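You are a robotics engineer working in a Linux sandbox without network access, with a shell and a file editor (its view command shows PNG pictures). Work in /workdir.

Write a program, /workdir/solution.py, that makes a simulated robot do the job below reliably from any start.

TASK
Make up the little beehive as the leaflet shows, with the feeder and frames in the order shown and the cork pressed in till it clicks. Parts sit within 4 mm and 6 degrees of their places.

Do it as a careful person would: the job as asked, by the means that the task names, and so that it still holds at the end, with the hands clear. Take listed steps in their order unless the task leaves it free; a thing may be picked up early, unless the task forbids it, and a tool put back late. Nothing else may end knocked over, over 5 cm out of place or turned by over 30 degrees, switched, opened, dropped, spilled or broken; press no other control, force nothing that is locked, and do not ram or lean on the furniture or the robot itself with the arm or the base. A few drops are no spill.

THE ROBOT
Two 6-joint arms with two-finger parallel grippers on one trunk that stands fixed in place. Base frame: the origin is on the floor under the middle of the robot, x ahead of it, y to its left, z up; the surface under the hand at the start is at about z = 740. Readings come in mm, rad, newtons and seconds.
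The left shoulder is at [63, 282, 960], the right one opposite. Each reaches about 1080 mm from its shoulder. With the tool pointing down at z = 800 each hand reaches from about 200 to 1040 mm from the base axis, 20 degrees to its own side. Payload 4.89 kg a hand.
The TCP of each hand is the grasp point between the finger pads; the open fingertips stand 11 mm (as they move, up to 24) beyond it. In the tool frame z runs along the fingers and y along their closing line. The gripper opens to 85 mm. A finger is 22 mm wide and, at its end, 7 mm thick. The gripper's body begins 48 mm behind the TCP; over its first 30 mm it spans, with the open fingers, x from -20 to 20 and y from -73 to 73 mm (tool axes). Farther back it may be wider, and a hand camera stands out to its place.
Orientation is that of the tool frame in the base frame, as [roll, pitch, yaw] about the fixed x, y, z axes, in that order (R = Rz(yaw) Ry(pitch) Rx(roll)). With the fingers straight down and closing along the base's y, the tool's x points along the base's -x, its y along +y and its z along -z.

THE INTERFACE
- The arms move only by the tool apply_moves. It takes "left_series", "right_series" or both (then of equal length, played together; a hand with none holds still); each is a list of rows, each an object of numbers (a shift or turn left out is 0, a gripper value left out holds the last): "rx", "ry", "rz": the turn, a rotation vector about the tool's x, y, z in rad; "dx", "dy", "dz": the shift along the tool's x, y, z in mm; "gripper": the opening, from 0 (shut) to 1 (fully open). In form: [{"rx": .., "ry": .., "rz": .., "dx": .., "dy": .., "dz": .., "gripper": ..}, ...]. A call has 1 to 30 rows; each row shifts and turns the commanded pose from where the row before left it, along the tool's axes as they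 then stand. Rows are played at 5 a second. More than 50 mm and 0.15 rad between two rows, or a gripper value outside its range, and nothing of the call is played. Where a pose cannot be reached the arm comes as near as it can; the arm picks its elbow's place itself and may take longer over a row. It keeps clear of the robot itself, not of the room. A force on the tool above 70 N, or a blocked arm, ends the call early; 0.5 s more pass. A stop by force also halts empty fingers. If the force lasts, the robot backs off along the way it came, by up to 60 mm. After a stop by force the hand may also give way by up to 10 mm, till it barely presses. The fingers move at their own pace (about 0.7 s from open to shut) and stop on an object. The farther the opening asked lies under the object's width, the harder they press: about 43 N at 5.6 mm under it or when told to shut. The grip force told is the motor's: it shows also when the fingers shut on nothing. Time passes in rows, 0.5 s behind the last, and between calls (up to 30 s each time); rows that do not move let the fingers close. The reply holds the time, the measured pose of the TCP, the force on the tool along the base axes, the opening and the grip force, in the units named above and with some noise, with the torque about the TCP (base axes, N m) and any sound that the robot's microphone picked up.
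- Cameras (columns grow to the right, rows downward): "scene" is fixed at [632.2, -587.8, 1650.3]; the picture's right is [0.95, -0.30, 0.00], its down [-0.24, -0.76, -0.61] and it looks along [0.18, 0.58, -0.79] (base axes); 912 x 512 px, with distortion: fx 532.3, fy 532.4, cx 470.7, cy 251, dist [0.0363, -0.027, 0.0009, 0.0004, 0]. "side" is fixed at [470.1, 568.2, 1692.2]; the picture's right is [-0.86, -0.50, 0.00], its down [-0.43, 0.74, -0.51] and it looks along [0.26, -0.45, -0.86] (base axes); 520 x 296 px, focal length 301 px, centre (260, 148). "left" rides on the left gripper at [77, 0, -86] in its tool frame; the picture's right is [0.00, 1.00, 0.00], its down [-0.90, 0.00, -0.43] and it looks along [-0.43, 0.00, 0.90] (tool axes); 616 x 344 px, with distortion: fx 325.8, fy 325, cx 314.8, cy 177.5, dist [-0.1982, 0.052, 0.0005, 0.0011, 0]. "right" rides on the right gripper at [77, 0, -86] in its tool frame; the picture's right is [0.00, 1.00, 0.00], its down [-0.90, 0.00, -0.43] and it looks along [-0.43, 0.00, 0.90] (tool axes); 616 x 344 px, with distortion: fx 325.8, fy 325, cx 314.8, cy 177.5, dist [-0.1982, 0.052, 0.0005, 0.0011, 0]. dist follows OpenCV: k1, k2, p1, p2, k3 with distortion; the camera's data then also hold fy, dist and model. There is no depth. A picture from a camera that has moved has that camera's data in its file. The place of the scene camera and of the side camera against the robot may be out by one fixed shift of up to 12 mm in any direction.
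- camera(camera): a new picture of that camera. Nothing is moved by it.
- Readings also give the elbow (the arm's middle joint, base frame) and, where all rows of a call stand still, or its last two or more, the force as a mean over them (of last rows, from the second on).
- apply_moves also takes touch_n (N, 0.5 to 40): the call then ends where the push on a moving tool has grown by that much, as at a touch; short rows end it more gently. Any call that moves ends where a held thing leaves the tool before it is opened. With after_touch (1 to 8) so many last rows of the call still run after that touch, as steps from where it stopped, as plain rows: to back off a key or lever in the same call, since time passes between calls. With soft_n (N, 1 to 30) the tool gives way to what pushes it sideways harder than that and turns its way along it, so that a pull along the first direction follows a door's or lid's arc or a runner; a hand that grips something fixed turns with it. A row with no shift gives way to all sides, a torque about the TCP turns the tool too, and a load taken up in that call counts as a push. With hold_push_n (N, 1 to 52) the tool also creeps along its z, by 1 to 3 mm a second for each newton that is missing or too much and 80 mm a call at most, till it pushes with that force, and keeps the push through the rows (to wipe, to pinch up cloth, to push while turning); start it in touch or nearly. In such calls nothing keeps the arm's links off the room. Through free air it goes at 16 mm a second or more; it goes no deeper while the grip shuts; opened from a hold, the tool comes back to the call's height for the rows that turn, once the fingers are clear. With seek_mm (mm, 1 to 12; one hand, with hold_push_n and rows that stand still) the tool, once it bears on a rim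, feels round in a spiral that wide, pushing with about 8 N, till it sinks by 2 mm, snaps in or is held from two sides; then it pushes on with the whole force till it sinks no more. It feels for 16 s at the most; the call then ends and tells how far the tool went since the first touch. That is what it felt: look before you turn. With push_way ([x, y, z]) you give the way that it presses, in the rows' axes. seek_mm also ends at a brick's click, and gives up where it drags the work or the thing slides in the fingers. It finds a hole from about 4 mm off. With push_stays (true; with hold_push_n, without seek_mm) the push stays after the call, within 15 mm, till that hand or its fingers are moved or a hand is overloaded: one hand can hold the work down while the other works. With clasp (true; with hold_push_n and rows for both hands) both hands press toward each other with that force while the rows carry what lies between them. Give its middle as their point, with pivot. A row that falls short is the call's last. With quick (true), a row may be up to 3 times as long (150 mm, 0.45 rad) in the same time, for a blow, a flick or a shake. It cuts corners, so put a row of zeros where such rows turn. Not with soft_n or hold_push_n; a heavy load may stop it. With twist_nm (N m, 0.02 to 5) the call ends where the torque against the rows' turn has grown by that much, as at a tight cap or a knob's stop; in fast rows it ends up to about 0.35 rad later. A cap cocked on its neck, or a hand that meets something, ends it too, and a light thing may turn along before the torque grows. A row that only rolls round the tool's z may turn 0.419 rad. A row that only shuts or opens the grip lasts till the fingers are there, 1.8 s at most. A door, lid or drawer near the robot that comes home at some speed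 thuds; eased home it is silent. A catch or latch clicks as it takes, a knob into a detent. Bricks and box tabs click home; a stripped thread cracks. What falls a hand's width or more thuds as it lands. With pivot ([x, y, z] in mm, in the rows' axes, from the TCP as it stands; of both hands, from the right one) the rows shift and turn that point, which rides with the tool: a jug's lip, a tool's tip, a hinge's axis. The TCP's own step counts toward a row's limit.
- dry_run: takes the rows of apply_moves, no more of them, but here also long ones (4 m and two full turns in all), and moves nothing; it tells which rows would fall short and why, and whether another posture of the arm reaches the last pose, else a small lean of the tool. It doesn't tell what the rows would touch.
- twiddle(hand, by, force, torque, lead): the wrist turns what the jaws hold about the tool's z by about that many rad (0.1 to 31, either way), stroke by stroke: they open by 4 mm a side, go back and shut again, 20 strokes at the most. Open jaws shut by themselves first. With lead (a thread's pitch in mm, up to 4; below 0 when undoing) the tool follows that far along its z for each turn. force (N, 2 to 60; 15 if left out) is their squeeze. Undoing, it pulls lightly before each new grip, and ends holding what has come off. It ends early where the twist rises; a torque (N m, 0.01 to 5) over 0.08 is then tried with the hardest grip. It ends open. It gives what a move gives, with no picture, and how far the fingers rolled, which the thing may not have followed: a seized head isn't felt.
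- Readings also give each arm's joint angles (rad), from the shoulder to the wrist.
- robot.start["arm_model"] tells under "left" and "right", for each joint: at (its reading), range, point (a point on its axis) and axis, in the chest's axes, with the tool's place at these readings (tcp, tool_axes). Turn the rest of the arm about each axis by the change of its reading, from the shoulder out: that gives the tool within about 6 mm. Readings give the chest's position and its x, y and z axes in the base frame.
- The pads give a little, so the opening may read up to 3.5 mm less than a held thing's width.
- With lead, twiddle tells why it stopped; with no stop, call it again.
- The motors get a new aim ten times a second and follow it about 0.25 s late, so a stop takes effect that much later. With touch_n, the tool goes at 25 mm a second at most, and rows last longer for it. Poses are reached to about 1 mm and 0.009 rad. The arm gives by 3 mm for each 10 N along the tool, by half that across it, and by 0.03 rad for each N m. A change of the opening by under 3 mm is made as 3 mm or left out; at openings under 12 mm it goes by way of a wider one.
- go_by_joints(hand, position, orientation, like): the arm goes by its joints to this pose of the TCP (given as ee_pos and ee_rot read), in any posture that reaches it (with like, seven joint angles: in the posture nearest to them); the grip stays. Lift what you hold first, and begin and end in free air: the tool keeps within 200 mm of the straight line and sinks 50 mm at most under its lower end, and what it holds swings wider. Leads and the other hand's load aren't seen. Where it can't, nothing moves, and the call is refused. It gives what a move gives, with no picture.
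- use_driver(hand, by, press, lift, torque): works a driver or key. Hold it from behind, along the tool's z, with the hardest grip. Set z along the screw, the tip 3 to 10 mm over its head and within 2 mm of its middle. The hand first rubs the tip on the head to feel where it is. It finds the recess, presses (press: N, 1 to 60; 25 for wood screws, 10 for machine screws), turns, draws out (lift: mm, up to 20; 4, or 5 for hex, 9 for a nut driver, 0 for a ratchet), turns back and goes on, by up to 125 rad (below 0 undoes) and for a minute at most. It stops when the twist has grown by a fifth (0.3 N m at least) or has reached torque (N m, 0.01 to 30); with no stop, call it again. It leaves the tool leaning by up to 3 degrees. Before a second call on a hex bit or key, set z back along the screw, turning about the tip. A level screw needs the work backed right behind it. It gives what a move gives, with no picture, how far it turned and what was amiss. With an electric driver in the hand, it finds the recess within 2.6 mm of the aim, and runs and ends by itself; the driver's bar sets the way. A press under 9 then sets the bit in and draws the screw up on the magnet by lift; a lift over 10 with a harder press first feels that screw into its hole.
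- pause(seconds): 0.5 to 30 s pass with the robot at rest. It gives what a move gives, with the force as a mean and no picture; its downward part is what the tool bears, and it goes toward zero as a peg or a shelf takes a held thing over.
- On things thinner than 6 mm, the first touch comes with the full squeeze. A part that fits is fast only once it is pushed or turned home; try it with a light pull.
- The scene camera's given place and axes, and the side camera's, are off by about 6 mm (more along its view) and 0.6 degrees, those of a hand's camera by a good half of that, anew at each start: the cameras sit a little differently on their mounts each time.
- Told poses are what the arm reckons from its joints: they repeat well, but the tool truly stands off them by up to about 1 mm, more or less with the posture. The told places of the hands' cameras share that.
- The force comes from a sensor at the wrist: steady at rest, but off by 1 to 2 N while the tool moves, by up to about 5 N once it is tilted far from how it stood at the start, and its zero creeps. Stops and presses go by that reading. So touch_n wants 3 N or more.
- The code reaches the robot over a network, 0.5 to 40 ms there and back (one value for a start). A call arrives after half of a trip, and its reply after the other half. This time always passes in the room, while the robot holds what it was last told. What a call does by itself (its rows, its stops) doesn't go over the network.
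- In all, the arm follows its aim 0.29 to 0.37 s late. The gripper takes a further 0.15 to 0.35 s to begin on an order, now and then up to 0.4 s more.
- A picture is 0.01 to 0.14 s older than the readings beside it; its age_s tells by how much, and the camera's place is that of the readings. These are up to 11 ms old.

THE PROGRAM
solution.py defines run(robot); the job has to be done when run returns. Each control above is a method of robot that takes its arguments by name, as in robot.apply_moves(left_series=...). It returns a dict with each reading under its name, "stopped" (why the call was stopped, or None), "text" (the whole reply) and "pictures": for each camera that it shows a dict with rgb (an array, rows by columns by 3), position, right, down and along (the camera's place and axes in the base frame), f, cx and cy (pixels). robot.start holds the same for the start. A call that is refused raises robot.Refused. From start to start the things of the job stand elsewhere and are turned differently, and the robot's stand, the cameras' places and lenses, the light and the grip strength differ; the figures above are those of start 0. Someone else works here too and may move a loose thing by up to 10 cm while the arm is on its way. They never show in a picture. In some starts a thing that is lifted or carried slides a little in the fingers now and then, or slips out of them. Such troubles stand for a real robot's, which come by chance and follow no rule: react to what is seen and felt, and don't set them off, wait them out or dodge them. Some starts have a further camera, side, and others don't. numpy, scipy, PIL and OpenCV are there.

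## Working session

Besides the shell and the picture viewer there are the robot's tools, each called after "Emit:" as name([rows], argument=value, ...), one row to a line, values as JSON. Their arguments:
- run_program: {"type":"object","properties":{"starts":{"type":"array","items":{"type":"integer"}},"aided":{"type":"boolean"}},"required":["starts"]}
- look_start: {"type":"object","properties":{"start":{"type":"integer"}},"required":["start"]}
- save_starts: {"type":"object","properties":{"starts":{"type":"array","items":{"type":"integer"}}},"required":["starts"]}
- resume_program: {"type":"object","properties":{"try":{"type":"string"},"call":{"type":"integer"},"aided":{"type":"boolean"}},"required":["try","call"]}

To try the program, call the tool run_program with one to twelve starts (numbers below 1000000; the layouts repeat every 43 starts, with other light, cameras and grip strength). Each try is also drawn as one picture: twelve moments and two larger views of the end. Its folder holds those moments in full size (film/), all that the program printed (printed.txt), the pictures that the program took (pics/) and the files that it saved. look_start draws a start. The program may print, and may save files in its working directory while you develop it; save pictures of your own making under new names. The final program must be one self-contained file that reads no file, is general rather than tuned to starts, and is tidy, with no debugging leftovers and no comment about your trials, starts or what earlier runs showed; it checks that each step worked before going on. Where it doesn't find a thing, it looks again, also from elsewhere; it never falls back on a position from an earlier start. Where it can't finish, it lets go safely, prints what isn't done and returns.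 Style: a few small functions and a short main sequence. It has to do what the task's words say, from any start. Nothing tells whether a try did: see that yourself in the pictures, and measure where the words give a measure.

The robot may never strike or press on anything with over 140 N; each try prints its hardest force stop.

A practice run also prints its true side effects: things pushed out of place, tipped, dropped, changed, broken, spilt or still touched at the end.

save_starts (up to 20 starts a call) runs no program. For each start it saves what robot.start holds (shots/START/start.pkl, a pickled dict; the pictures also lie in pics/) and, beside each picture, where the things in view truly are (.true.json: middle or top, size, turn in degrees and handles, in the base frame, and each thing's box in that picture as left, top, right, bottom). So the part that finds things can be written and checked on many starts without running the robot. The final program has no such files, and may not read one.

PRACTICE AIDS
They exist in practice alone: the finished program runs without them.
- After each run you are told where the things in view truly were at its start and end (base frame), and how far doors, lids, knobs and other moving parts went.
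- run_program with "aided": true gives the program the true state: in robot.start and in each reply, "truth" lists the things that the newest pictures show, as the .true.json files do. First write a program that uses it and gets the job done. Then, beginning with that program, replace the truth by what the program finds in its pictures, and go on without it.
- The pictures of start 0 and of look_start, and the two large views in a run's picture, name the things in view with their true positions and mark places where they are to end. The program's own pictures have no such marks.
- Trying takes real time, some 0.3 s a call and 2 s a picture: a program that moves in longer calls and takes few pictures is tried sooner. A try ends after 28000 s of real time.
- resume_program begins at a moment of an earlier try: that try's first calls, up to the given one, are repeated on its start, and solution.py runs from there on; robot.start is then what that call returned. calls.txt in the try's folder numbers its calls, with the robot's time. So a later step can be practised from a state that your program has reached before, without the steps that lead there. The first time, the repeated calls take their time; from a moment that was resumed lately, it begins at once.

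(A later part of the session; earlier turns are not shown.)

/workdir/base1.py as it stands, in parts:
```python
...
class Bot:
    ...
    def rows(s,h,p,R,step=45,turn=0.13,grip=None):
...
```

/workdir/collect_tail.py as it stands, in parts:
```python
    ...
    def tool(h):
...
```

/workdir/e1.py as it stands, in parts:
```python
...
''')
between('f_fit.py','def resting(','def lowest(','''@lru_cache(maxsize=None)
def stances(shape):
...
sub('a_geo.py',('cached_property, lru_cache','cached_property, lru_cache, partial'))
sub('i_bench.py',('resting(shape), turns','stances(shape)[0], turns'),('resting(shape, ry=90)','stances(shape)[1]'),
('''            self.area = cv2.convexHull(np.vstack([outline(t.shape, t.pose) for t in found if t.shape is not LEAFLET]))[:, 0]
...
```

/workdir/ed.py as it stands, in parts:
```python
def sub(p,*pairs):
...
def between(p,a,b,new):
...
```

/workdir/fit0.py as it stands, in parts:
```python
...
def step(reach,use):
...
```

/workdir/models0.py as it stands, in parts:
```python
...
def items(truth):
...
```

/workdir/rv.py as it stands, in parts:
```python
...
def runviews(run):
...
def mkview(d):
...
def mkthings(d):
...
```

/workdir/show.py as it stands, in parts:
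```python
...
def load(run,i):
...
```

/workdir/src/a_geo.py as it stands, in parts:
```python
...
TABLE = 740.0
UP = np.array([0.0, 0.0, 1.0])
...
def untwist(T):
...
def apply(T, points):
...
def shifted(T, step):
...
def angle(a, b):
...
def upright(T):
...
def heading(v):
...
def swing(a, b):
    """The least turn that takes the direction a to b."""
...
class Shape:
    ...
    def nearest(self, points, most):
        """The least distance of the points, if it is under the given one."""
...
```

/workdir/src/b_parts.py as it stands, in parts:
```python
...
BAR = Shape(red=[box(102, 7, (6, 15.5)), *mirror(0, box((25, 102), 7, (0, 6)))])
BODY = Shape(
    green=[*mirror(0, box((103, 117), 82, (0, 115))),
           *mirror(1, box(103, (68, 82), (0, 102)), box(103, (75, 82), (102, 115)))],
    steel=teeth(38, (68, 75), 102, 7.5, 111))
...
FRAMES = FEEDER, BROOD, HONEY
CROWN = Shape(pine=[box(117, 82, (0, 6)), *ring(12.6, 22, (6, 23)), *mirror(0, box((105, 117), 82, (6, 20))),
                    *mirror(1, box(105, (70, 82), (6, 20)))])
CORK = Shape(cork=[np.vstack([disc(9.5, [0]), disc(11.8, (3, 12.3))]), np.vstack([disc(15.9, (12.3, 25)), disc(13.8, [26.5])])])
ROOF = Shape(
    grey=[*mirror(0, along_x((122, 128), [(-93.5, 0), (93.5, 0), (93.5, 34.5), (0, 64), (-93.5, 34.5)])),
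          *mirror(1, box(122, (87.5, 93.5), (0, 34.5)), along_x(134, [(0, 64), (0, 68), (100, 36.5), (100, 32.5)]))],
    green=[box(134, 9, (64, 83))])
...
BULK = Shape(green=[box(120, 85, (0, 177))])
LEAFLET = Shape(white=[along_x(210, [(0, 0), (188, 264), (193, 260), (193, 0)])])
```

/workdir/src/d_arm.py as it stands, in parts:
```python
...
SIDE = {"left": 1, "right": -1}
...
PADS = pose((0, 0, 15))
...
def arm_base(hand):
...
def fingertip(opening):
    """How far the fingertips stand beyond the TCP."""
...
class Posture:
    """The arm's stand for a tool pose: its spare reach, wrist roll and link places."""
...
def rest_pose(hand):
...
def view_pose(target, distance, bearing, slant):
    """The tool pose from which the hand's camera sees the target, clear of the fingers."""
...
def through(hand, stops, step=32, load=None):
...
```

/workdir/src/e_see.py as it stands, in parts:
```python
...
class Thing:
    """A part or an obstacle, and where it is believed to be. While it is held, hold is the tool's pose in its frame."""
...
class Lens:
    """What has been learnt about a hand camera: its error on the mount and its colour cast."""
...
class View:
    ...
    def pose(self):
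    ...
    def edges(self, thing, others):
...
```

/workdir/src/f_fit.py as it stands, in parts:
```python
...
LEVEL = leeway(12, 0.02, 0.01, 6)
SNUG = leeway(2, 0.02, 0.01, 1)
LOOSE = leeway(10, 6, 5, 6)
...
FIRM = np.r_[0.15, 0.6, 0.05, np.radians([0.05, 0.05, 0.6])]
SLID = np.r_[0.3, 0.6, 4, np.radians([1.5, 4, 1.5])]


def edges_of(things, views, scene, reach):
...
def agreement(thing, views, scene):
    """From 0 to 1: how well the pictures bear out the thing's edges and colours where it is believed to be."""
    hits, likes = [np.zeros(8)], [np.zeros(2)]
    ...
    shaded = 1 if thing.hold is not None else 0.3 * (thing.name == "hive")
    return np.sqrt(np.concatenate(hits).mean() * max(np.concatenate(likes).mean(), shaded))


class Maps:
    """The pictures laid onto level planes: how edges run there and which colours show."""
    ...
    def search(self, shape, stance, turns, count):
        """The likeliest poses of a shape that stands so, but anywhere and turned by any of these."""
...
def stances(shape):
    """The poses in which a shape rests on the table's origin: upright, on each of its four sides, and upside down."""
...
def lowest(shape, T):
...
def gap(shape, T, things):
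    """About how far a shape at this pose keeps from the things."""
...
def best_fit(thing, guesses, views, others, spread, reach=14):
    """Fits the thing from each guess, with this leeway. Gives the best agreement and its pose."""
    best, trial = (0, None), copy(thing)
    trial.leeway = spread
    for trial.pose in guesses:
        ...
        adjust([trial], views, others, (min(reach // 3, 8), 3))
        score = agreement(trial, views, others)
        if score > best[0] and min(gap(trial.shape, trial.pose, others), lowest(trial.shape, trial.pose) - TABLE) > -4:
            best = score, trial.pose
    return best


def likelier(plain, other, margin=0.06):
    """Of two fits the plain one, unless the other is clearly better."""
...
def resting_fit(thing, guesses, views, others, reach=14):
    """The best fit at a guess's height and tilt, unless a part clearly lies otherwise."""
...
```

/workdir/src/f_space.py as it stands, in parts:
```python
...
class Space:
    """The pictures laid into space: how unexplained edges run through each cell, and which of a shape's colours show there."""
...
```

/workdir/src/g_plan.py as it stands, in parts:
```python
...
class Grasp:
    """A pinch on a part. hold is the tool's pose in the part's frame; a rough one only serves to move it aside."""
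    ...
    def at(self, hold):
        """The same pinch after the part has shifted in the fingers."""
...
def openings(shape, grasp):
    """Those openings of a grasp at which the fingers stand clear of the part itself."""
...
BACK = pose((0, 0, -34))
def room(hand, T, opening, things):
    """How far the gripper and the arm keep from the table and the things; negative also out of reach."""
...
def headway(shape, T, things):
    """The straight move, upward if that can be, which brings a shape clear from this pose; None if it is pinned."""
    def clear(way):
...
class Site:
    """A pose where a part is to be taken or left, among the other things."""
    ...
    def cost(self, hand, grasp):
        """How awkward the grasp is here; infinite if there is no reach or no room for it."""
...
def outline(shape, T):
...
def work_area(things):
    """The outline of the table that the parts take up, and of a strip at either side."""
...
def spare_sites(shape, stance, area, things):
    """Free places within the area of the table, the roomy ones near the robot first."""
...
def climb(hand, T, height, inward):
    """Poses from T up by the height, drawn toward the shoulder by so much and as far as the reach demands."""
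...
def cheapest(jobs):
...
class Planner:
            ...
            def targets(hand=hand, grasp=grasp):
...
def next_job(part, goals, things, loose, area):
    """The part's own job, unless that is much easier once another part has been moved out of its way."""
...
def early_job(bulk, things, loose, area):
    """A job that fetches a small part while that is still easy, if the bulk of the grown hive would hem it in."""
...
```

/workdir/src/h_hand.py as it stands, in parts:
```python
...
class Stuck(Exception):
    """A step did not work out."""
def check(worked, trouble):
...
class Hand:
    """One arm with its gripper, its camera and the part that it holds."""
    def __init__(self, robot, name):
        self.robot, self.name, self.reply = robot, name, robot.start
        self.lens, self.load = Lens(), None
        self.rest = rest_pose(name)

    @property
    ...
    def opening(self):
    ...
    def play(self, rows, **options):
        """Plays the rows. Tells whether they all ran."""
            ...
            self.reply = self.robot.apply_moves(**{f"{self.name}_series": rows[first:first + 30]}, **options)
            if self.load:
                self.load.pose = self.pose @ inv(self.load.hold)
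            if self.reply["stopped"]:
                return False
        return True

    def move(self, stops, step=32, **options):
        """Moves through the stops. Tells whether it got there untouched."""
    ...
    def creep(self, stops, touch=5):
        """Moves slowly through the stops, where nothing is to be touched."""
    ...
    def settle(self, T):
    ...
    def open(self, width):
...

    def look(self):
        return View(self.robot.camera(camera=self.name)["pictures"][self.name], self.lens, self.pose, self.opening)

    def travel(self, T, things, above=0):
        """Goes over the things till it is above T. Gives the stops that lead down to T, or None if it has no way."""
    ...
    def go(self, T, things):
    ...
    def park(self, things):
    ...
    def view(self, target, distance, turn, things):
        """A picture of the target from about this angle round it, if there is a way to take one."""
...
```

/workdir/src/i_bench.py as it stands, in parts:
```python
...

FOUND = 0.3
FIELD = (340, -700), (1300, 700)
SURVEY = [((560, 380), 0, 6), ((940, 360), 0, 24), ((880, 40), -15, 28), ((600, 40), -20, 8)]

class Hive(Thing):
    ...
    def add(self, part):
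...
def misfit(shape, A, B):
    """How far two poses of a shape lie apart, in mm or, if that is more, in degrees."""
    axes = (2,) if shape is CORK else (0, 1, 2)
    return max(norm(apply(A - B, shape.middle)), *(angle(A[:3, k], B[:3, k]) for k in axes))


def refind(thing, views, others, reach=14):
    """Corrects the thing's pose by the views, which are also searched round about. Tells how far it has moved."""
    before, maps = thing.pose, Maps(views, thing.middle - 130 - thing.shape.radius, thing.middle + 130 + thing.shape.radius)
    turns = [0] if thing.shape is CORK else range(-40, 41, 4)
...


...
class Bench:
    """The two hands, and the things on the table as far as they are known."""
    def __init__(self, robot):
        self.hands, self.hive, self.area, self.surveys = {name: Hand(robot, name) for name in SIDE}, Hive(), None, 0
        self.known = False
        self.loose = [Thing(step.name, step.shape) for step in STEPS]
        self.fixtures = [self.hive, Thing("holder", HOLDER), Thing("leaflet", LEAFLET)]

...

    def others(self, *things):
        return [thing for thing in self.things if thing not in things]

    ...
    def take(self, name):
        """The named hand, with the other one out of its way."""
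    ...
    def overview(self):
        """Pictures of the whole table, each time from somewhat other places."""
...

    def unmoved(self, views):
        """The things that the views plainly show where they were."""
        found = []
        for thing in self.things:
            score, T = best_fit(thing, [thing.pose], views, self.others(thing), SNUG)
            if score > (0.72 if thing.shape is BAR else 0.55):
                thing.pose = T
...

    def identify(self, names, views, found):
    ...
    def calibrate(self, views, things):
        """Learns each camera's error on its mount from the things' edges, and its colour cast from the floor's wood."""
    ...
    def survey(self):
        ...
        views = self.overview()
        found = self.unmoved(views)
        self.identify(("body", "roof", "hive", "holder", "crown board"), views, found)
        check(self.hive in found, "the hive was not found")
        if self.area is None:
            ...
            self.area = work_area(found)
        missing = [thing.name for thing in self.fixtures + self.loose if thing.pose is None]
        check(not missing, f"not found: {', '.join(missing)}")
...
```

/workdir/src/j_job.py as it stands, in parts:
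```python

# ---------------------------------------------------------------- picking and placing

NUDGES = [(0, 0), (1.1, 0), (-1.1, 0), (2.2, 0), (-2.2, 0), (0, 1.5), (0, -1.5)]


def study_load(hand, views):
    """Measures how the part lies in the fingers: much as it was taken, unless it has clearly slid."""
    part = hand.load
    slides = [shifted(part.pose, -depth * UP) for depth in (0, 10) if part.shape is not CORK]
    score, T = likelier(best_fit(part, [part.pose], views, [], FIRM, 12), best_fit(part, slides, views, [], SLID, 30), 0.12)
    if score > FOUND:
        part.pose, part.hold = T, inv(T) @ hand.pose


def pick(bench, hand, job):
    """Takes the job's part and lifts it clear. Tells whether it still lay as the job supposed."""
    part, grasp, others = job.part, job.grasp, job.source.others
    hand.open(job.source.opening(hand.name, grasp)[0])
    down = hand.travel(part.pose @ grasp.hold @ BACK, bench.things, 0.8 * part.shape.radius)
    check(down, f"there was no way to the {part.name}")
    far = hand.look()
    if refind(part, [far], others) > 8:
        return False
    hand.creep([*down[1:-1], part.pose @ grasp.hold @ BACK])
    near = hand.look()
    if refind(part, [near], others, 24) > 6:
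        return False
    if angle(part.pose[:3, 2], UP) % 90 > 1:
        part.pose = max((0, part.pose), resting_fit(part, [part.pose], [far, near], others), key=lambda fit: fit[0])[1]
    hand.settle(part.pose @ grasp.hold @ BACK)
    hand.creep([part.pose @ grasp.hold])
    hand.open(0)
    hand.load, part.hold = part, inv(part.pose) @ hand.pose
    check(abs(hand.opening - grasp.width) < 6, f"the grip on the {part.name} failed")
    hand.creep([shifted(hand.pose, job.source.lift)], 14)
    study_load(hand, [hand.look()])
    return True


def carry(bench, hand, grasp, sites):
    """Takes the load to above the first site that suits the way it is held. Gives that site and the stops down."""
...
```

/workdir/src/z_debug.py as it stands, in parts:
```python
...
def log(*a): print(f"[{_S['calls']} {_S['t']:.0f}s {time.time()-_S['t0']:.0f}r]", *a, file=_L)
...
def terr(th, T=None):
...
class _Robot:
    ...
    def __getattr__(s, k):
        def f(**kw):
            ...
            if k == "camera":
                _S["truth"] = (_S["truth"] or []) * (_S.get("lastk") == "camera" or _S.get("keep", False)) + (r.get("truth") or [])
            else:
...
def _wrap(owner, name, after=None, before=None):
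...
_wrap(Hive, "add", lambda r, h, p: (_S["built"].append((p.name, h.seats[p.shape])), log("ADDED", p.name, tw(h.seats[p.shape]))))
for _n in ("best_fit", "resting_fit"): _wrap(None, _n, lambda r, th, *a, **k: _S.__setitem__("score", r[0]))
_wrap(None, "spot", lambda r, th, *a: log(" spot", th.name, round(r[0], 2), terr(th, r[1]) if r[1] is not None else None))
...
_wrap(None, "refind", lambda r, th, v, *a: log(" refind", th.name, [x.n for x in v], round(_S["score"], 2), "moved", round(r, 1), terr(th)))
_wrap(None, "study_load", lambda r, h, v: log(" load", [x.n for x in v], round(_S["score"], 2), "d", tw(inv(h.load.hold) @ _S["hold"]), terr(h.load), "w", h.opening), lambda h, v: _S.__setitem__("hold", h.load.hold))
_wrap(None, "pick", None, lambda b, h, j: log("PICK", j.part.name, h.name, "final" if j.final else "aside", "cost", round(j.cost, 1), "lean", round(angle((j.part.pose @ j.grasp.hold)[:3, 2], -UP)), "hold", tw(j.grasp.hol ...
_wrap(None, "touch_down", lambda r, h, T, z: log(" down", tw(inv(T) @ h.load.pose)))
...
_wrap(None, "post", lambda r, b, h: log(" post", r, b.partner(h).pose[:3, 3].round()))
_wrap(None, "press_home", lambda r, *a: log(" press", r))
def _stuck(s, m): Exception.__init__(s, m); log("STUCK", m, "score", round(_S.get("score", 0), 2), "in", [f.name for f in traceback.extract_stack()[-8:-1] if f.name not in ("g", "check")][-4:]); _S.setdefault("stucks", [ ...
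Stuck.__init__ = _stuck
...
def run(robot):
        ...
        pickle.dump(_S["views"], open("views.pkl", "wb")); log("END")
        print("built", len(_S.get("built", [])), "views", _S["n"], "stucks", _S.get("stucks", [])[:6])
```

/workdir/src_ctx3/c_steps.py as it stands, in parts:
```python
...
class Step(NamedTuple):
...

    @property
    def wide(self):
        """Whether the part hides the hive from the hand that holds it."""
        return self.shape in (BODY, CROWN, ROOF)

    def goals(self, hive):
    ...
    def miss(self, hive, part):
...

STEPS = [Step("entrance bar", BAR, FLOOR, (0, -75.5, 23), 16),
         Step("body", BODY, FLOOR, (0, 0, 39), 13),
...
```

```bash
cd /workdir
python - <<'E'
from ed import *
sub('c_steps.py',('''    @property
    def wide(self):
        """Whether the part hides the hive from the hand that holds it."""
        return self.shape in (BODY, CROWN, ROOF)
''','''    @property
    def watched(self):
        """Whether the other hand's camera is needed, as the part is long or hides the hive from its own hand."""
        return self.shape in (BAR, BODY, CROWN, ROOF)
'''),('(0, -75.5, 23)','(0, -76.2, 23)'))
sub('f_fit.py',
('''SLID = np.r_[0.3, 0.6, 4, np.radians([1.5, 4, 1.5])]
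''','''SLID = np.r_[0.3, 0.6, 4, np.radians([1.5, 4, 1.5])]
ASKEW = np.r_[3, 1.5, 4, np.radians([3, 6, 3])]
'''),
('''    """From 0 to 1: how well the pictures bear out the thing's edges and colours where it is believed to be."""''',
 '''    """From 0 to 1: how well the pictures bear out the thing's edges and colours; and how many edge points they bear out."""'''),
('''    return np.sqrt(np.concatenate(hits).mean() * max(np.concatenate(likes).mean(), shaded))''',
 '''    return np.sqrt(np.concatenate(hits).mean() * max(np.concatenate(likes).mean(), shaded)), np.concatenate(hits).sum()'''),
('''    best, trial = (0, None), copy(thing)
''','''    best, most, trial = (0, None), 0, copy(thing)
'''),
('''        score = agreement(trial, views, others)
        if score > best[0] and min(gap(trial.shape, trial.pose, others), lowest(trial.shape, trial.pose) - TABLE) > -4:
            best = score, trial.pose
''','''        score, support = agreement(trial, views, others)
        if score * support ** 0.2 > most and min(gap(trial.shape, trial.pose, others), lowest(trial.shape, trial.pose) - TABLE) > -4:
            best, most = (score, trial.pose), score * support ** 0.2
'''))
open('src/f_fit.py','a').write('''

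def turned(shape, T, turn):
    """The pose after a turn about the shape's middle, in the base axes."""
    middle = pose(apply(T, shape.middle))
    return middle @ turn @ inv(middle) @ T


def lookalikes(shape, T):
    """The pose, and the others at its place in which the shape has much the same outline."""
    if shape is CORK:
        tilts = [pose(), pose(rx=180), *(pose(ry=tilt, rz=turn) for tilt in (68, 90) for turn in range(0, 360, 30))]
        return [T, *(shifted(R @ pose(-shape.middle), apply(T, shape.middle)) for R in tilts)]
    return [T @ pose(shape.middle, rx=turn) @ pose(-shape.middle) for turn in range(0, 360, 90 if shape is BAR else 180)]


def levelled(shape, T):
    """The pose set true into the nearest stance, and onto the table if it is about that low."""
    up = max((stance[2, :3] for stance in stances(shape)), key=lambda up: up @ T[2, :3])
    T = turned(shape, T, swing(T[:3, :3] @ up, UP))
    height = lowest(shape, T) - TABLE
    return shifted(T, -height * UP) if height < 5 else T


def stance_fit(part, views, others):
    """Fits a part anew, also as all that it could be mistaken for: in a true stance, unless it clearly lies crooked."""
    guesses = lookalikes(part.shape, part.pose)
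    crooked = best_fit(part, guesses, views, others, LOOSE)
    guesses += lookalikes(part.shape, crooked[1]) if crooked[0] else []
    return likelier(best_fit(part, [levelled(part.shape, T) for T in guesses], views, others, LEVEL), crooked, 0.04)
''')
E
cat > t29.py <<'E'
from rv import *
def test(run,ns,name,start=None):
    D=runviews(run); V=[mkview(D[n]) for n in ns]; th=mkthings(D[min(ns[-1]+1,len(D)-1)]); 
    part=[t for t in th if name in t.name]
    if part: part=part[0]
    else:
        th=mkthings(D[ns[0]]); part=[t for t in th if name in t.name][0]; part.hold=None
        tr=[t for t in D[ns[-1]]['truth'] if name in t['name']][0]; part.pose=shifted(part.pose,tr['centre']-part.middle)
    oth=[t for t in th if t is not part]; t0=time.time(); part.hold=None
    tr=[(t['centre'],t['tilt']) for t in D[ns[-1]]['truth'] or [] if name in t['name']]
    s,T=stance_fit(part,V,oth); print(run,ns,name,round(s,2),apply(T,part.shape.middle).round(1),'up',T[2,:3].round(2),tr[:1],f'{time.time()-t0:.1f}s',[round(best_fit(part,[levelled(part.shape,G)],V,oth,LEVEL)[0],2) for G in lookalikes(part.shape,T)][:4])
test('015_start7',[18,19],'bar'); test('015_start7',[20,21],'bar'); test('014_start9',[12],'bar'); test('014_start9',[18,19],'bar'); test('014_start6',[18,19],'bar'); test('016_start35',[16],'cork')
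import re
for run in ('014_start6','014_start9'):
    L=open(f'runs/{run}/log.txt').read()
    for m in re.finditer(r'refind hive (\[\d+, \d+\]).*\n.*VERIFY (\D+) True',L):
        if 'bar' not in m[2] and 'frame' not in m[2]: test(run,eval(m[1]),m[2])
    ns=[int(n) for n in re.findall(r'refind cork \[(\d+)\]',L)]; test(run,ns[:1],'cork')
E
python t29.py
```

```text
015_start7 [18, 19] bar 0.81 [ 691.5 -159.2  770.8] up [ 0.  1. -0.] [([692.0, -159.0, 771.0], 90)] 0.4s [np.float64(0.81), np.float64(0.7), np.float64(0.72), np.float64(0.72)]
015_start7 [20, 21] bar 0.53 [ 692.2 -157.5  801. ] up [0. 1. 0.] [([692.0, -159.0, 771.0], 90)] 0.3s [np.float64(0.53), np.float64(0.51), np.float64(0.47), np.float64(0.55)]
014_start9 [12] bar 0.88 [789.1  77.7 747.8] up [-0. -0.  1.] [([789.0, 79.0, 748.0], 0)] 0.1s [np.float64(0.88), np.float64(0.7), np.float64(0.85), np.float64(0.69)]
014_start9 [18, 19] bar 0.83 [575.3  55.7 771.7] up [-0.   -0.08  1.  ] [([576.0, 56.0, 772.0], 0)] 0.4s [np.float64(0.79), np.float64(0.74), np.float64(0.73), np.float64(0.73)]
014_start6 [18, 19] bar 0.86 [664.6  68.7 772. ] up [0. 0. 1.] [([665.0, 69.0, 772.0], 0)] 0.4s [np.float64(0.86), np.float64(0.7), np.float64(0.79), np.float64(0.7)]
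016_start35 [16] cork 0.65 [ 870.7 -120.7  761.5] up [-1. -0.  0.] [([875.0, -121.0, 755.0], 68)] 0.8s [np.float64(0.65), np.float64(0.48), np.float64(0.48), np.float64(0.5)]
014_start6 [29, 30] body 0.75 [660.3  -5.7 837. ] up [ 0. -0.  1.] [([662.0, -5.0, 837.0], 0)] 0.4s [np.float64(0.75), np.float64(0.67)]
014_start6 [37, 38] feeder 0.83 [585.3  -3.2 844. ] up [-0. -0.  1.] [([586.0, -3.0, 844.0], 0)] 0.2s [np.float64(0.83), 0]
014_start6 [82, 83] crown board 0.87 [660.8  -6.3 906. ] up [-0. -0.  1.] [([662.0, -6.0, 906.0], 0)] 0.3s [np.float64(0.87), np.float64(0.73)]
014_start6 [90, 91] cork 0.65 [661.3  -6.6 918.7] up [0. 0. 1.] [([662.0, -6.0, 919.0], 0)] 1.7s [np.float64(0.65), np.float64(0.65), 0, 0]
014_start6 [101, 102] roof 0.81 [660.9  -6.8 928.4] up [ 0. -0.  1.] [([662.0, -7.0, 929.0], 0)] 0.5s [np.float64(0.81), 0]
014_start6 [84] cork 0.59 [ 805.3 -169.2  753.2] up [0. 0. 1.] [([806.0, -169.0, 753.0], 0)] 0.8s [np.float64(0.59), np.float64(0.59), np.float64(0.51), np.float64(0.38)]
014_start9 [29, 30] body 0.72 [650.2  49.8 836.9] up [ 0. -0.  1.] [([650.0, 50.0, 837.0], 0)] 0.5s [np.float64(0.72), np.float64(0.68)]
014_start9 [41, 42] feeder 0.74 [642.8 -26.3 845.5] up [ 0. -0.  1.] [([643.0, -27.0, 844.0], 0)] 0.2s [np.float64(0.74), 0]
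014_start9 [84, 85] crown board 0.81 [649.9  48.  906.7] up [-0.  0.  1.] [([651.0, 47.0, 906.0], 0)] 0.4s [np.float64(0.81), np.float64(0.69)]
014_start9 [92, 93] cork 0.69 [650.9  47.3 919. ] up [ 0. -0.  1.] [([651.0, 47.0, 919.0], 0)] 1.8s [np.float64(0.69), np.float64(0.69), 0, 0]
014_start9 [103, 104] roof 0.81 [651.1  48.3 928. ] up [-0.  0.  1.] [([651.0, 47.0, 929.0], 0)] 0.5s [np.float64(0.81), 0]
014_start9 [86] cork 0.74 [858.3 174.4 751.5] up [ 0.1  -0.03  0.99] [([858.0, 174.0, 753.0], 0)] 0.9s [np.float64(0.69), np.float64(0.69), np.float64(0.59), np.float64(0.49)]
```

```bash
cd /workdir && python - <<'E'
from ed import *
sub('f_fit.py',('others, LEVEL), crooked, 0.04)','others, LEVEL), crooked)'))
sub('h_hand.py',
('''        self.lens, self.load = Lens(), None
        self.rest = rest_pose(name)
''','''        self.lens, self.load, self.heard, self.rest = Lens(), None, [], rest_pose(name)
'''),
('''            if self.load:
                self.load.pose = self.pose @ inv(self.load.hold)
''','''            self.heard.append(self.reply.get("heard") or "")
            if self.load:
                self.load.pose = self.pose @ inv(self.load.hold)
'''),
('''    def look(self):''','''    def press(self, force, stops=(), wait=0):
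        """Bears down with this force, while it moves through the stops or waits for so many rows."""
        options = {"hold_push_n": force, "push_way": (-self.pose[2, :3]).tolist()}
        return self.move(stops, 4, **options) if stops else self.play([{}] * wait, **options)

    def look(self):'''))
sub('i_bench.py',
('''    """How far two poses of a shape lie apart, in mm or, if that is more, in degrees."""
    axes = (2,) if shape is CORK else (0, 1, 2)
    return max(norm(apply(A - B, shape.middle)), *(angle(A[:3, k], B[:3, k]) for k in axes))
''','''    """How far two poses of a shape lie apart, in mm or, if that is more, in degrees; short axes count less."""
    axes, weights = (2,) if shape is CORK else (0, 1, 2), np.minimum(1, (shape.high - shape.low) / 50)
    return max(norm(apply(A - B, shape.middle)), *(weights[k] * angle(A[:3, k], B[:3, k]) for k in axes))
'''),
('''    before, maps = thing.pose, Maps(''','''    if sum(len(view.edges(thing, others)) for view in views) < 16:
        return 0
    before, maps = thing.pose, Maps('''),
('''        self.known = False
''','''        self.known, self.handled = False, None
'''),
('''    def unmoved(self, views):
        """The things that the views plainly show where they were."""
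        found = []
        for thing in self.things:
''','''    def circle(self, target, distance, bearings):
        """Pictures of the target along these bearings, each by the hand on that side."""
        views = []
        for bearing in bearings:
            hand = self.take("left" if target[1] > 0.5 * distance * np.sin(np.radians(bearing)) else "right")
            views += hand.view(target, distance, bearing - heading(target - arm_base(hand.name)), self.things)
        return views

    def inspect(self, part, least, views=()):
        """Looks closely from three sides, to tell just how a loose part lies."""
        turn = 20 * (self.surveys % 3 - 1)
        close = self.circle(part.middle, 220 + 1.2 * part.shape.radius, (turn - 80, turn, turn + 80))
        score, T = stance_fit(part, [*views, *close], self.others(part))
        check(score > least, f"the {part.name} was not seen clearly")
        part.pose = T

    def hunt(self, part, last, views):
        """Searches round the part's last pose for it, however it may lie by now."""
        guesses, part.pose, others = [part.pose] * (part.pose is not None), last, self.others(part)
        spot = np.r_[part.middle[:2], TABLE + 90]
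        views = views + self.circle(spot, 430, np.arange(-125, 126, 50) + 16 * (self.surveys % 3 - 1))
        space = Space(part.shape, views, others, spot - (300, 300, 96), spot + (300, 300, 180))
        score, T = best_fit(part, guesses + space.search(30), views, others, LOOSE)
        check(score > FOUND, f"the {part.name} was not found")
        part.pose = T
        self.inspect(part, FOUND, views[-6:])

    def unmoved(self, views):
        """The things that the views plainly show where they were."""
        found = []
        for thing in self.others(self.handled):
'''),
('''        found = self.unmoved(views)
''','''        found = self.unmoved(views)
        strays = {part: part.pose for part in self.loose if part.pose is not None and part not in found}
'''),
('''        missing = [thing.name''','''        for part, last in strays.items():
            if part.pose is None or part is self.handled or part.score < 0.7:
                self.hunt(part, last, views)
        missing = [thing.name'''))
E
sed -n '/def identify/,$p' src/i_bench.py
```

```text
    def identify(self, names, views, found):
        maps = Maps(views, *FIELD)
        for thing in [t for name in names for t in self.fixtures + self.loose if t.name == name and t not in found]:
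            score, T = spot(thing, maps, found)
            thing.pose = T if score > FOUND else None
            if score > FOUND:
                found.append(thing)

    def calibrate(self, views, things):
        """Learns each camera's error on its mount from the things' edges, and its colour cast from the floor's wood."""
        lenses = [hand.lens for hand in self.hands.values()]
        adjust(things, views, things, (8, 6, 4, 3, 2), lenses)
        for lens in lenses:
            seen = [view.skin(self.hive, [t for t in things if t is not self.hive]) for view in views if view.lens is lens]
            wood = np.vstack([shades[colours == "pine"] for shades, colours in seen])
            if len(wood):
                lens.cast, lens.doubt = lens.cast + np.float32(np.median(tint(wood), 0) - (0.18, 0, -0.32)), 0.02

    def survey(self):
        """Finds all things anew. The first time, it also learns the cameras and the extent of the table."""
        views = self.overview()
        found = self.unmoved(views)
        strays = {part: part.pose for part in self.loose if part.pose is not None and part not in found}
        self.identify(("body", "roof", "hive", "holder", "crown board"), views, found)
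        check(self.hive in found, "the hive was not found")
        if self.area is None:
            self.calibrate(views, found)
        self.identify(("leaflet", "honey frame", "brood frame", "feeder", "entrance bar", "cork"), views, found)
        if self.area is None:
            for name, turn in product(reversed(SIDE), (-70, 70)):
                views += self.take(name).view(self.hive.middle, 300, turn, found)
            self.calibrate(views, [thing for thing in found if thing.shape is not LEAFLET])
            self.area = work_area(found)
        for part, last in strays.items():
            if part.pose is None or part is self.handled or part.score < 0.7:
                self.hunt(part, last, views)
        missing = [thing.name for thing in self.fixtures + self.loose if thing.pose is None]
        check(not missing, f"not found: {', '.join(missing)}")
        self.known = True
```

```bash
cd /workdir && python - <<'E'
from ed import *
between('i_bench.py','    def inspect(self','    def unmoved(self','''    def inspect(self, part):
        """Looks closely from three sides to tell just how a loose part lies. Gives the agreement and the views."""
        turn = 20 * (self.surveys % 3 - 1)
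        views = self.circle(part.middle, 220 + 1.2 * part.shape.radius, (turn - 80, turn, turn + 80))
        score, T = stance_fit(part, views, self.others(part))
        part.pose = T if score > FOUND else part.pose
        return score, views

    def hunt(self, part, guesses, views):
        """Searches round the part's last place for it, however it may lie by now."""
        centre, others, best = np.r_[part.middle[:2], TABLE + 90], self.others(part), (0.4, part.pose)
        views = views + self.circle(centre, 430, np.arange(-125, 126, 50) + 16 * (self.surveys % 3 - 1))
        for _ in range(3):
            space = Space(part.shape, views, others, centre - (300, 300, 96), centre + (300, 300, 180))
            score, T = best_fit(part, guesses + space.search(30), views, others, LOOSE)
            if score and best[0] < SURE:
                part.pose = T
                score, close = self.inspect(part)
                best, views = likelier(best, (score, part.pose), 0), views + close
            if not score or best[0] > SURE:
                break
        part.pose = best[1]
        check(best[0] > 0.4, f"the {part.name} was not found")

''')
sub('i_bench.py',('            if score and best[0] < SURE:\n','            if score:\n'),('FOUND = 0.3\n','FOUND, SURE = 0.3, 0.55\n'),("(0.72 if thing.shape is BAR else 0.55)","(0.72 if thing.shape is BAR else SURE)"))
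between('i_bench.py','    def identify(self','    def calibrate(self','''    def identify(self, names, views, found):
        """Finds the things of these names that are not yet found. Gives a guess for each part that is in doubt."""
        maps, doubts = Maps(views, *FIELD), {}
        for thing in [t for name in names for t in self.fixtures + self.loose if t.name == name and t not in found]:
            score, T = spot(thing, maps, found)
            if self.area is not None and thing.pose is not None and thing in self.loose and (score < 0.7 or thing is self.handled):
                doubts[thing] = [T] * (T is not None)
            elif score > FOUND:
                thing.pose = T
                found.append(thing)
        return doubts

''')
between('i_bench.py','    def survey(self',None,'''    def learn(self, views):
        """Finds the things for the first time, and with them learns the cameras and the extent of the table."""
        found = []
        self.identify(LARGE, views, found)
        check(self.hive in found, "the hive's floor was not found")
        self.calibrate(views, found)
        self.identify(SMALL, views, found)
        for name, turn in product(reversed(SIDE), (-70, 70)):
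            views += self.take(name).view(self.hive.middle, 300, turn, found)
        self.calibrate(views, [thing for thing in found if thing.shape is not LEAFLET])
        self.area = work_area(found)

    def survey(self):
        """Looks the table over, and finds whatever has been moved or has fallen."""
        views = self.overview()
        if self.area is None:
            self.learn(views)
        else:
            for part, guesses in self.identify(LARGE + SMALL, views, self.unmoved(views)).items():
                self.hunt(part, guesses, views)
        missing = [thing.name for thing in self.fixtures + self.loose if thing.pose is None]
        check(not missing, f"not found: {', '.join(missing)}")
        self.known, self.handled = True, None
''')
sub('i_bench.py',('SURVEY = [','''LARGE = "body", "roof", "hive", "holder", "crown board"
SMALL = "leaflet", "honey frame", "brood frame", "feeder", "entrance bar", "cork"
SURVEY = ['''))

open('src/j_job.py','w').write('''

# ---------------------------------------------------------------- picking and placing

NUDGES = [(0, 0), (1.1, 0), (-1.1, 0), (2.2, 0), (-2.2, 0), (0, 1.5), (0, -1.5)]


def squared(part, tool):
    """The held part's pose if the pads have turned it square with their faces."""
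    closing, pads = tool[:3, 1], pose(apply(tool @ PADS, (0, 0, 0)))
    axis = max((*part.pose[:3, :3].T, *-part.pose[:3, :3].T), key=lambda axis: axis @ closing)
    return pads @ swing(axis, closing) @ inv(pads) @ part.pose


def study_load(hand, views, rough=False):
    """Measures how the part lies in the fingers: much as it was taken, unless it has clearly slid or turned."""
    part = hand.load
    plain = best_fit(part, [part.pose], views, [], FIRM, 12)
    if rough:
        other = best_fit(part, [part.pose, squared(part, hand.pose)], views, [], ASKEW, 30)
    else:
        other = best_fit(part, [shifted(part.pose, -d * UP) for d in (0, 10) if part.shape is not CORK], views, [], SLID, 30)
    score, T = likelier(plain, other, 0.06 if rough or len(views) > 1 else 0.12)
    if score > FOUND:
        part.pose, part.hold = T, inv(T) @ hand.pose


def approach(bench, hand, job):
    """Brings the hand to the job's part, and measures that twice on the way."""
    part, grasp, others = job.part, job.grasp, job.source.others
    hand.open(job.source.opening(hand.name, grasp)[0])
    down = hand.travel(part.pose @ grasp.hold @ BACK, bench.things, 0.8 * part.shape.radius)
    check(down, f"there was no way to the {part.name}")
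    far = hand.look()
    check(refind(part, [far], others) < 8, f"the {part.name} had been moved")
    hand.creep([*down[1:-1], part.pose @ grasp.hold @ BACK])
    near = hand.look()
    check(refind(part, [near], others, 24) < 6, f"the {part.name} had been moved")
    if angle(part.pose[:3, 2], UP) % 90 > 1:
        part.pose = likelier((FOUND, part.pose), resting_fit(part, [part.pose], [far, near], others), 0)[1]
    hand.settle(part.pose @ grasp.hold @ BACK)
    hand.creep([part.pose @ grasp.hold])


def let_go(hand, width):
    hand.load.hold = hand.load = None
    hand.open(width)
    hand.move([hand.pose @ BACK], 10, touch_n=8)


def grip(hand, job):
    """Takes hold of the job's part and lifts it clear, or else leaves it where it was."""
    part, start, width = job.part, hand.pose, hand.opening
    hand.open(0)
    hand.load, part.hold = part, inv(part.pose) @ start
    if abs(hand.opening - job.grasp.width) > 6 or not hand.move([shifted(start, job.source.lift)], 10, touch_n=14):
        if hand.opening > 4:
            hand.move([start], 10, touch_n=8)
        let_go(hand, width)
        raise Stuck(f"the {part.name} did not come along")
    study_load(hand, [hand.look()], job.grasp.rough or not upright(job.source.pose))


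def drag(hand, job):
    """Bears on the job's part with the shut fingertips and slides it over the table."""
    target = job.targets()[0].pose
    check(not hand.move([shifted(hand.pose, -10 * UP)], 2, touch_n=3), f"the {job.part.name} was not felt")
    hand.press(8, [shifted(hand.pose, target[:3, 3] - job.source.pose[:3, 3])])
    hand.move([shifted(hand.pose, 50 * UP)], 10)
    job.part.pose = target


def carry(bench, hand, grasp, sites):
    """Takes the load to above the first site that suits the way it is held. Gives that site and the stops down."""
    grasp = grasp.at(hand.load.hold)
    for site in islice((site for site in sites if site.cost(hand.name, grasp) < np.inf), 12):
        down = hand.travel(shifted(site.pose, site.lift) @ grasp.hold, bench.things)
        if down:
            return site, down
    raise Stuck(f"there was no way to set the {hand.load.name} down")


def touch_down(hand, T, height):
    """Lowers the load from this height over its pose T till it bears on something."""
    with suppress(Stuck):
        hand.settle(shifted(T, height * UP) @ hand.load.hold)
        hand.move([shifted(T, -7 * UP) @ hand.load.hold], 2, touch_n=4)
    check(hand.opening > 4, f"the {hand.load.name} slipped out")


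def release(hand, site, grasp):
    let_go(hand, site.opening(hand.name, grasp.at(hand.load.hold))[0] or grasp.openings[-1])


def set_aside(bench, hand, grasp, sites):
    part, (site, down) = hand.load, carry(bench, hand, grasp, sites)
    study_load(hand, [hand.look()], grasp.rough)
    hand.creep([*down[1:-1], shifted(site.pose, 18 * UP) @ part.hold])
    touch_down(hand, site.pose, 18)
    release(hand, site, grasp)
    part.pose = site.pose


def post(bench, hand):
    """Brings the other hand to where it sees the hive from its own side. Tells whether it got there."""
    partner, busy = bench.partner(hand), np.vstack([Posture(hand.name, hand.pose).links, hand.pose[:3, 3]])
    for distance, bearing in product((500, 580), (70, 50, 90, 30)):
        T = view_pose(bench.hive.middle, distance, -bearing * SIDE[partner.name], 44)
        links = np.vstack([Posture(partner.name, T).links, T[:3, 3]])
        if room(partner.name, T, 85, bench.things) > 25 and norm(links[:, None] - busy, axis=2).min() > 200:
            return partner.move([T])
    return False


def watch(bench, hand, posted):
    """Measures the load and the hive under it, with the other hand's help if that is posted. Tells how far the hive has moved."""
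    views = [hand.look()] + [bench.partner(hand).look() for _ in range(posted)]
    study_load(hand, views)
    return refind(bench.hive, views, bench.others(bench.hive))


def hover(bench, hand, step, grasp):
    """Brings the load to just above its place. Gives that site, its pose in the hive and whether the other hand watches."""
    part, hive = hand.load, bench.hive
    for _ in range(3):
        bench.partner(hand).park(bench.others(part))
        sites = [Site(part.shape, T, bench.others(part)) for T in step.goals(hive)]
        site, down = carry(bench, hand, grasp, sorted(sites, key=lambda s: s.cost(hand.name, grasp.at(part.hold))))
        place, posted = inv(hive.pose) @ site.pose, step.watched and post(bench, hand)
        if watch(bench, hand, posted) < 12:
            stops = (shifted(hive.pose @ place, lift) @ part.hold for lift in (site.lift, (step.entry + 7) * UP))
            hand.creep([*down[1:-1], *stops])
            return site, place, posted
    raise Stuck("the hive kept moving")


def seat(bench, hand, step, grasp):
    """Sets the load into its place in the hive and lets go."""
    part, hive = hand.load, bench.hive
    site, place, posted = hover(bench, hand, step, grasp)
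    for nudge in NUDGES:
        check(watch(bench, hand, posted) < 12, "the hive moved")
        along = nudge[::-1] if part.shape in FRAMES else nudge
        touch_down(hand, hive.pose @ place @ pose((*along, 0)), step.entry + 4)
        watch(bench, hand, posted)
        if np.abs(apply(part.pose - hive.pose @ place, part.shape.corners))[:, 2].max() < 6.5:
            release(hand, site, grasp)
            bench.partner(hand).park(bench.things)
            return
        above = hive.pose @ shifted(place, (step.entry + 7) * UP)
        hand.creep([shifted(hand.pose, (step.entry + 4) * UP), above @ part.hold], 14)
        posted = posted or post(bench, hand)
    raise Stuck(f"the {part.name} did not go in")


def press_home(bench, hand, cork):
    """Presses on the cork with the shut fingertips till it has clicked."""
    top = apply(cork.pose, (0, 0, CORK.high[2]))
    T = shifted(hand.pose, top - apply(hand.pose, (0, 0, fingertip(0))))
    check(hand.go(shifted(T, 25 * UP), bench.things), "there was no way to the cork")
    hand.open(0)
    hand.move([shifted(T, -4 * UP)], 3, touch_n=4)
    for force in (20, 36, 52):
        hand.press(force, wait=10)
        if bench.clicked:
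            break
    hand.move([shifted(T, 60 * UP)], 10)
    check(bench.clicked, "the cork did not click")


def verify(bench, hand, step, part):
    """Looks from two sides. Tells whether the part sits in its place."""
    hive, others = bench.hive, bench.others(part)
    views = [view for turn in (-45, 45) for view in hand.view(part.middle, 220 + 1.2 * part.shape.radius, turn, bench.things)]
    refind(hive, views, bench.others(hive))
    part.pose = step.nearest(hive, part)
    score, T = likelier(best_fit(part, [part.pose], views, others, SNUG), stance_fit(part, views, others))
    check(score > 0.45, f"the {part.name} was not seen in its place")
    part.pose = T
    return step.miss(hive, part) < 2.8


def put_down(bench, hand):
    """Sets the load on a spare place, in any stance that its hold allows; failing that, right where it is."""
    part, others = hand.load, bench.others(hand.load)
    grasp, lift = Grasp(part.hold, round(hand.opening), 7, 0, True), headway(part.shape, part.pose, others)
    with suppress(Stuck):
        bench.partner(hand).park(others)
        hand.creep([shifted(hand.pose, 20 * UP if lift is None else lift)], 14)
        sites = (site for stance in stances(part.shape) for site in spare_sites(part.shape, stance, bench.area, others)[:600:5])
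        set_aside(bench, hand, grasp, sites)
    if hand.load and hand.opening > 4:
        hand.move([shifted(hand.pose, (TABLE - 20 - lowest(part.shape, part.pose)) * UP)], 10, touch_n=4)


def recover(bench):
    """Puts down what a hand still holds and brings both hands clear."""
    for hand in bench.hands.values():
        if hand.load and hand.opening > 4:
            put_down(bench, hand)
        if hand.load:
            let_go(hand, min(85, hand.opening + 14))
    for hand in bench.hands.values():
        hand.park(bench.things)


# ---------------------------------------------------------------- the job

def finish(bench, hand, step, part):
    """Counts a part that has been put in to the hive, if it sits well."""
    if part.shape is CORK:
        press_home(bench, hand, part)
    if not verify(bench, hand, step, part):
        return False
    bench.loose.remove(part)
    bench.hive.add(part)
    return True


def choose_job(bench, step, parts):
    bulk, scene = Thing("", BULK, bench.hive.pose), (bench.things, bench.loose, bench.area)
    job = (step.shape is BODY and early_job(bulk, *scene)
           or cheapest(next_job(part, step.goals(bench.hive), *scene) for part in parts))
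    check(job, f"there was no way to take the {step.name}")
    return job


def carry_out(bench, hand, step, job):
    approach(bench, hand, job)
    if not job.grasp.width:
        drag(hand, job)
    else:
        grip(hand, job)
        seat(bench, hand, step, job.grasp) if job.final else set_aside(bench, hand, job.grasp, job.targets())
    check(job.final or bench.inspect(job.part)[0] > SURE, f"the {job.part.name} did not stay as it was put")


def advance(bench, step):
    """Moves one part toward the step. Tells whether the step is then done."""
    parts = [part for part in bench.loose if part.shape is step.shape]
    for part in parts:
        if step.miss(bench.hive, part) < 2.8:
            bench.handled = part
            return finish(bench, bench.take(min(SIDE, key=lambda name: norm(part.middle - arm_base(name)))), step, part)
    job = choose_job(bench, step, parts)
    hand, part = bench.take(job.hand), job.part
    bench.handle(part)
    part.failed.append((job.hand, job.grasp))
    carry_out(bench, hand, step, job)
    part.failed.pop()
    return job.final and finish(bench, hand, step, part)


def do_step(bench, step):
    """Works at the step till it is done, and looks the table over anew after each trouble."""
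    trouble = "too many tries"
    for _ in range(16):
        try:
            if not bench.known:
                bench.survey()
            if advance(bench, step):
                return
        except Stuck as stuck:
            trouble, bench.known = stuck, False
            recover(bench)
    raise Stuck(trouble)


def run(robot):
    bench, left = Bench(robot), list(STEPS)
    try:
        while left:
            do_step(bench, left[0])
            del left[0]
    except (Stuck, robot.Refused) as trouble:
        print(f"Not done: {', '.join(step.name for step in left)} ({trouble}).")
    recover(bench)
''')
sub('i_bench.py',('''    def others(self, *things):''','''    @property
    def clicked(self):
        return any("snap" in sound for hand in self.hands.values() for sound in hand.heard)

    def handle(self, part):
        """Notes the part that is about to be moved; what has been heard so far no longer counts."""
        self.handled = part
        for hand in self.hands.values():
            hand.heard.clear()

    def others(self, *things):'''))
E
grep -h HEARD runs/014*/log.txt | cut -c1-200; cat src/h_hand.py | sed -n '/def park/,$p'
```

```text
[296 606s 1012r]    right  HEARD snap [660.9, -6.8, 955.8] [-2.1, -1.9, 19.8] 0.0
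[317 690s 1147r]    left  HEARD snap [651.5, 47.1, 956.1] [-5.8, 3.5, 35.5] 0.0
    def park(self, things):
        if norm(self.pose[:3, 3] - self.rest[:3, 3]) > 10 and not (things and self.go(self.rest, things)):
            self.move(climb(self.name, self.pose, self.rest[2, 3] - self.pose[2, 3], 0)[1:], 10, touch_n=20)
            self.move([self.rest])

    def view(self, target, distance, turn, things):
        """A picture of the target from about this angle round it, if there is a way to take one."""
        ahead = heading(target - arm_base(self.name))
        for slant, share in product((36, 46, 24), (1, 0.5, 0)):
            T = view_pose(target, distance, ahead + share * turn, slant)
            if room(self.name, T, self.opening, things) > 20 and self.go(T, things):
                return [self.look()]
        return []
```

```bash
cd /workdir && python - <<'E'
from ed import *
between('h_hand.py','    def park(self','    def view(self','''    def park(self, things):
        """Goes to the resting place; where no way is known, straight up first."""
        with suppress(Stuck):
            if norm(self.pose[:3, 3] - self.rest[:3, 3]) < 10 or things and self.go(self.rest, things):
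                return
        self.move(climb(self.name, self.pose, self.rest[2, 3] - self.pose[2, 3], 0)[1:], 10, touch_n=20)
        self.move([self.rest])

''')
sub('z_debug.py',('_wrap(None, "pick", None, lambda b, h, j: log("PICK", j.part.name, h.name, "final" if j.final else "aside",','_wrap(None, "approach", None, lambda b, h, j: log("PICK", j.part.name, h.name, "final" if j.final else "aside" if j.grasp.width else "drag", "rough" * j.grasp.rough,'),
('lambda r, h, v: log(" load"','lambda r, h, v, *a: log(" load"'),('lambda h, v: _S.__setitem__("hold"','lambda h, v, *a: _S.__setitem__("hold"'),
('for _n in ("best_fit", "resting_fit")','for _n in ("best_fit", "resting_fit", "stance_fit")'),
('_wrap(None, "press_home", lambda r, *a: log(" press", r))','''_wrap(Bench, "inspect", lambda r, b, p: log(" inspect", p.name, [v.n for v in r[1]], round(r[0], 2), terr(p), "up", p.pose[2, :3].round(2)))
_wrap(Bench, "hunt", lambda r, b, p, *a: log(" hunted", p.name, p.middle.round(), terr(p)), lambda b, p, *a: log("HUNT", p.name, p.middle.round(), "views from", _S["n"]))
_wrap(None, "carry", lambda r, b, h, *a: log(" site", apply(r[0].pose, r[0].shape.middle).round(), "up", r[0].pose[2, :3].round(1)))'''),
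('< 6, "ABORT"','< _S.get("most", 12), "ABORT"'),('_S.get("stucks", [])[:6])','len(_S.get("stucks", [])), [s[-22:] for s in _S.get("stucks", [])[:5]])'),
('''(_S["truth"] or []) * (_S.get("lastk") == "camera" or _S.get("keep", False)) + (r.get("truth") or [])''','''[t for t in _S["truth"] or [] if (_S.get("lastk") == "camera" or _S.get("keep", False))] + (r.get("truth") or [])'''),
('''def _stuck(s, m):''','''def _stuck(s, m): pickle.dump(_S["views"], open("views.pkl", "wb")); _stuck2(s, m)
def _stuck2(s, m):'''),('[-8:-1] if','[-9:-2] if'))
open('src/z_drop.py','w').write('''

# injected slip-outs: the first carry of each chosen part ends with the fingers opening
_S["most"] = 45; _rng = np.random.default_rng(); _dropped = []
_move = Hand.move
def _mv(s, stops, step=32, **o):
    if s.load and step == 24 and s.load not in _dropped and s.load.name in _DROP:
        _dropped.append(s.load)
        poses = [s.pose, *through(s.name, [s.pose, *stops], step, s.load)]
        rows = [dict(zip(("dx", "dy", "dz", "rx", "ry", "rz"), untwist(inv(A) @ B).tolist())) for A, B in zip(poses, poses[1:])]
        k = int(_rng.integers(min(2, len(rows) - 1), len(rows))); rows = rows[:k + 1]
        rows[max(0, k - 2)]["gripper"] = min(1, (s.opening + 10) / 85)
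        s.play(rows + [{}] * 2); log("INJECT", s.load.name, k, len(poses), s.load.middle.round())
        s.move([shifted(s.pose, 12 * UP)], 10); s.play([{"gripper": 0}], touch_n=5) if 0 else None
        s.load.hold = s.load = None
        return False
    return _move(s, stops, step, **o)
Hand.move = _mv
_DROP = [s.name for s in STEPS]
_do = do_step
def do_step(bench, step):
    n = len(_S.get("stucks", [])); _S["most"] = n + 7
    try: _do(bench, step)
    except (Stuck, AssertionError) as e:
        log("GAVE UP", step.name, e); print("gave up", step.name); _S["most"] = 999; recover(bench)
        if step.shape in (BODY, CROWN): raise AssertionError("ABORT")
''')
E
python build.py debug && python -c "import solution" ; rm -f log.txt; (python t11.py $(seq 0 2 42) > o1.txt 2>&1 & python t11.py $(seq 1 2 41) > o2.txt 2>&1; wait); sort -n o1.txt o2.txt | cut -c1-230
```

```text
0 43s bar:l16/l30R>[652.   5.]t0 roof:r5/l10>[ 820. -331.]t0 stopper:r9/l45R>[ 700. -115.]t0
1 11s 
2 8s 
3 9s 
4 5s 
5 11s feeder:r16/l20R>[665. 230.]t90 feeder:l5/l0R>[642. 374.]t0
6 8s 
7 5s 
8 8s 
9 11s feeder:r5/l2R>[ 594. -426.]t0
10 9s stopper:r6/l24>[678.  87.]t0
11 5s stopper:r5/l24
12 7s bar:l12/l14R>[ 654. -189.]t0 feeder:l5/l10
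13 17s stopper:r9/l30R>[ 589. -101.]t0
14 9s 
15 9s 
16 6s 
17 7s bar:r15/l26R>[922. -78.]t0 bar:r6/l24
18 12s 
19 10s 
20 9s 
21 9s 
22 11s feeder:l14/l16R>[638. 141.]t0
23 10s feeder:r5/l1R>[526. 127.]t0
24 7s 
25 8s 
26 9s 
27 12s bar:l6/l36 feeder:l16/l42R>[697. 180.]t0
28 7s 
29 6s feeder:l6/l30
30 5s bar:l6/l8
31 16s 
32 15s 
33 13s 
34 6s 
35 10s feeder:l5/l12R>[577. 484.]t0
36 8s feeder:l7/l2R>[569. 135.]t0
37 15s bar:r6/l24 stopper:l5/l12>[641. 156.]t0
38 23s feeder:l15/l14R>[923. -37.]t90 feeder:r15/l0R>[635. 299.]t90 feeder:l5/l0R>[588. 395.]t0
39 9s 
40 13s 
41 7s feeder:l12/l16R>[616.  11.]t0 stopper:r6/l24
42 10s 
```

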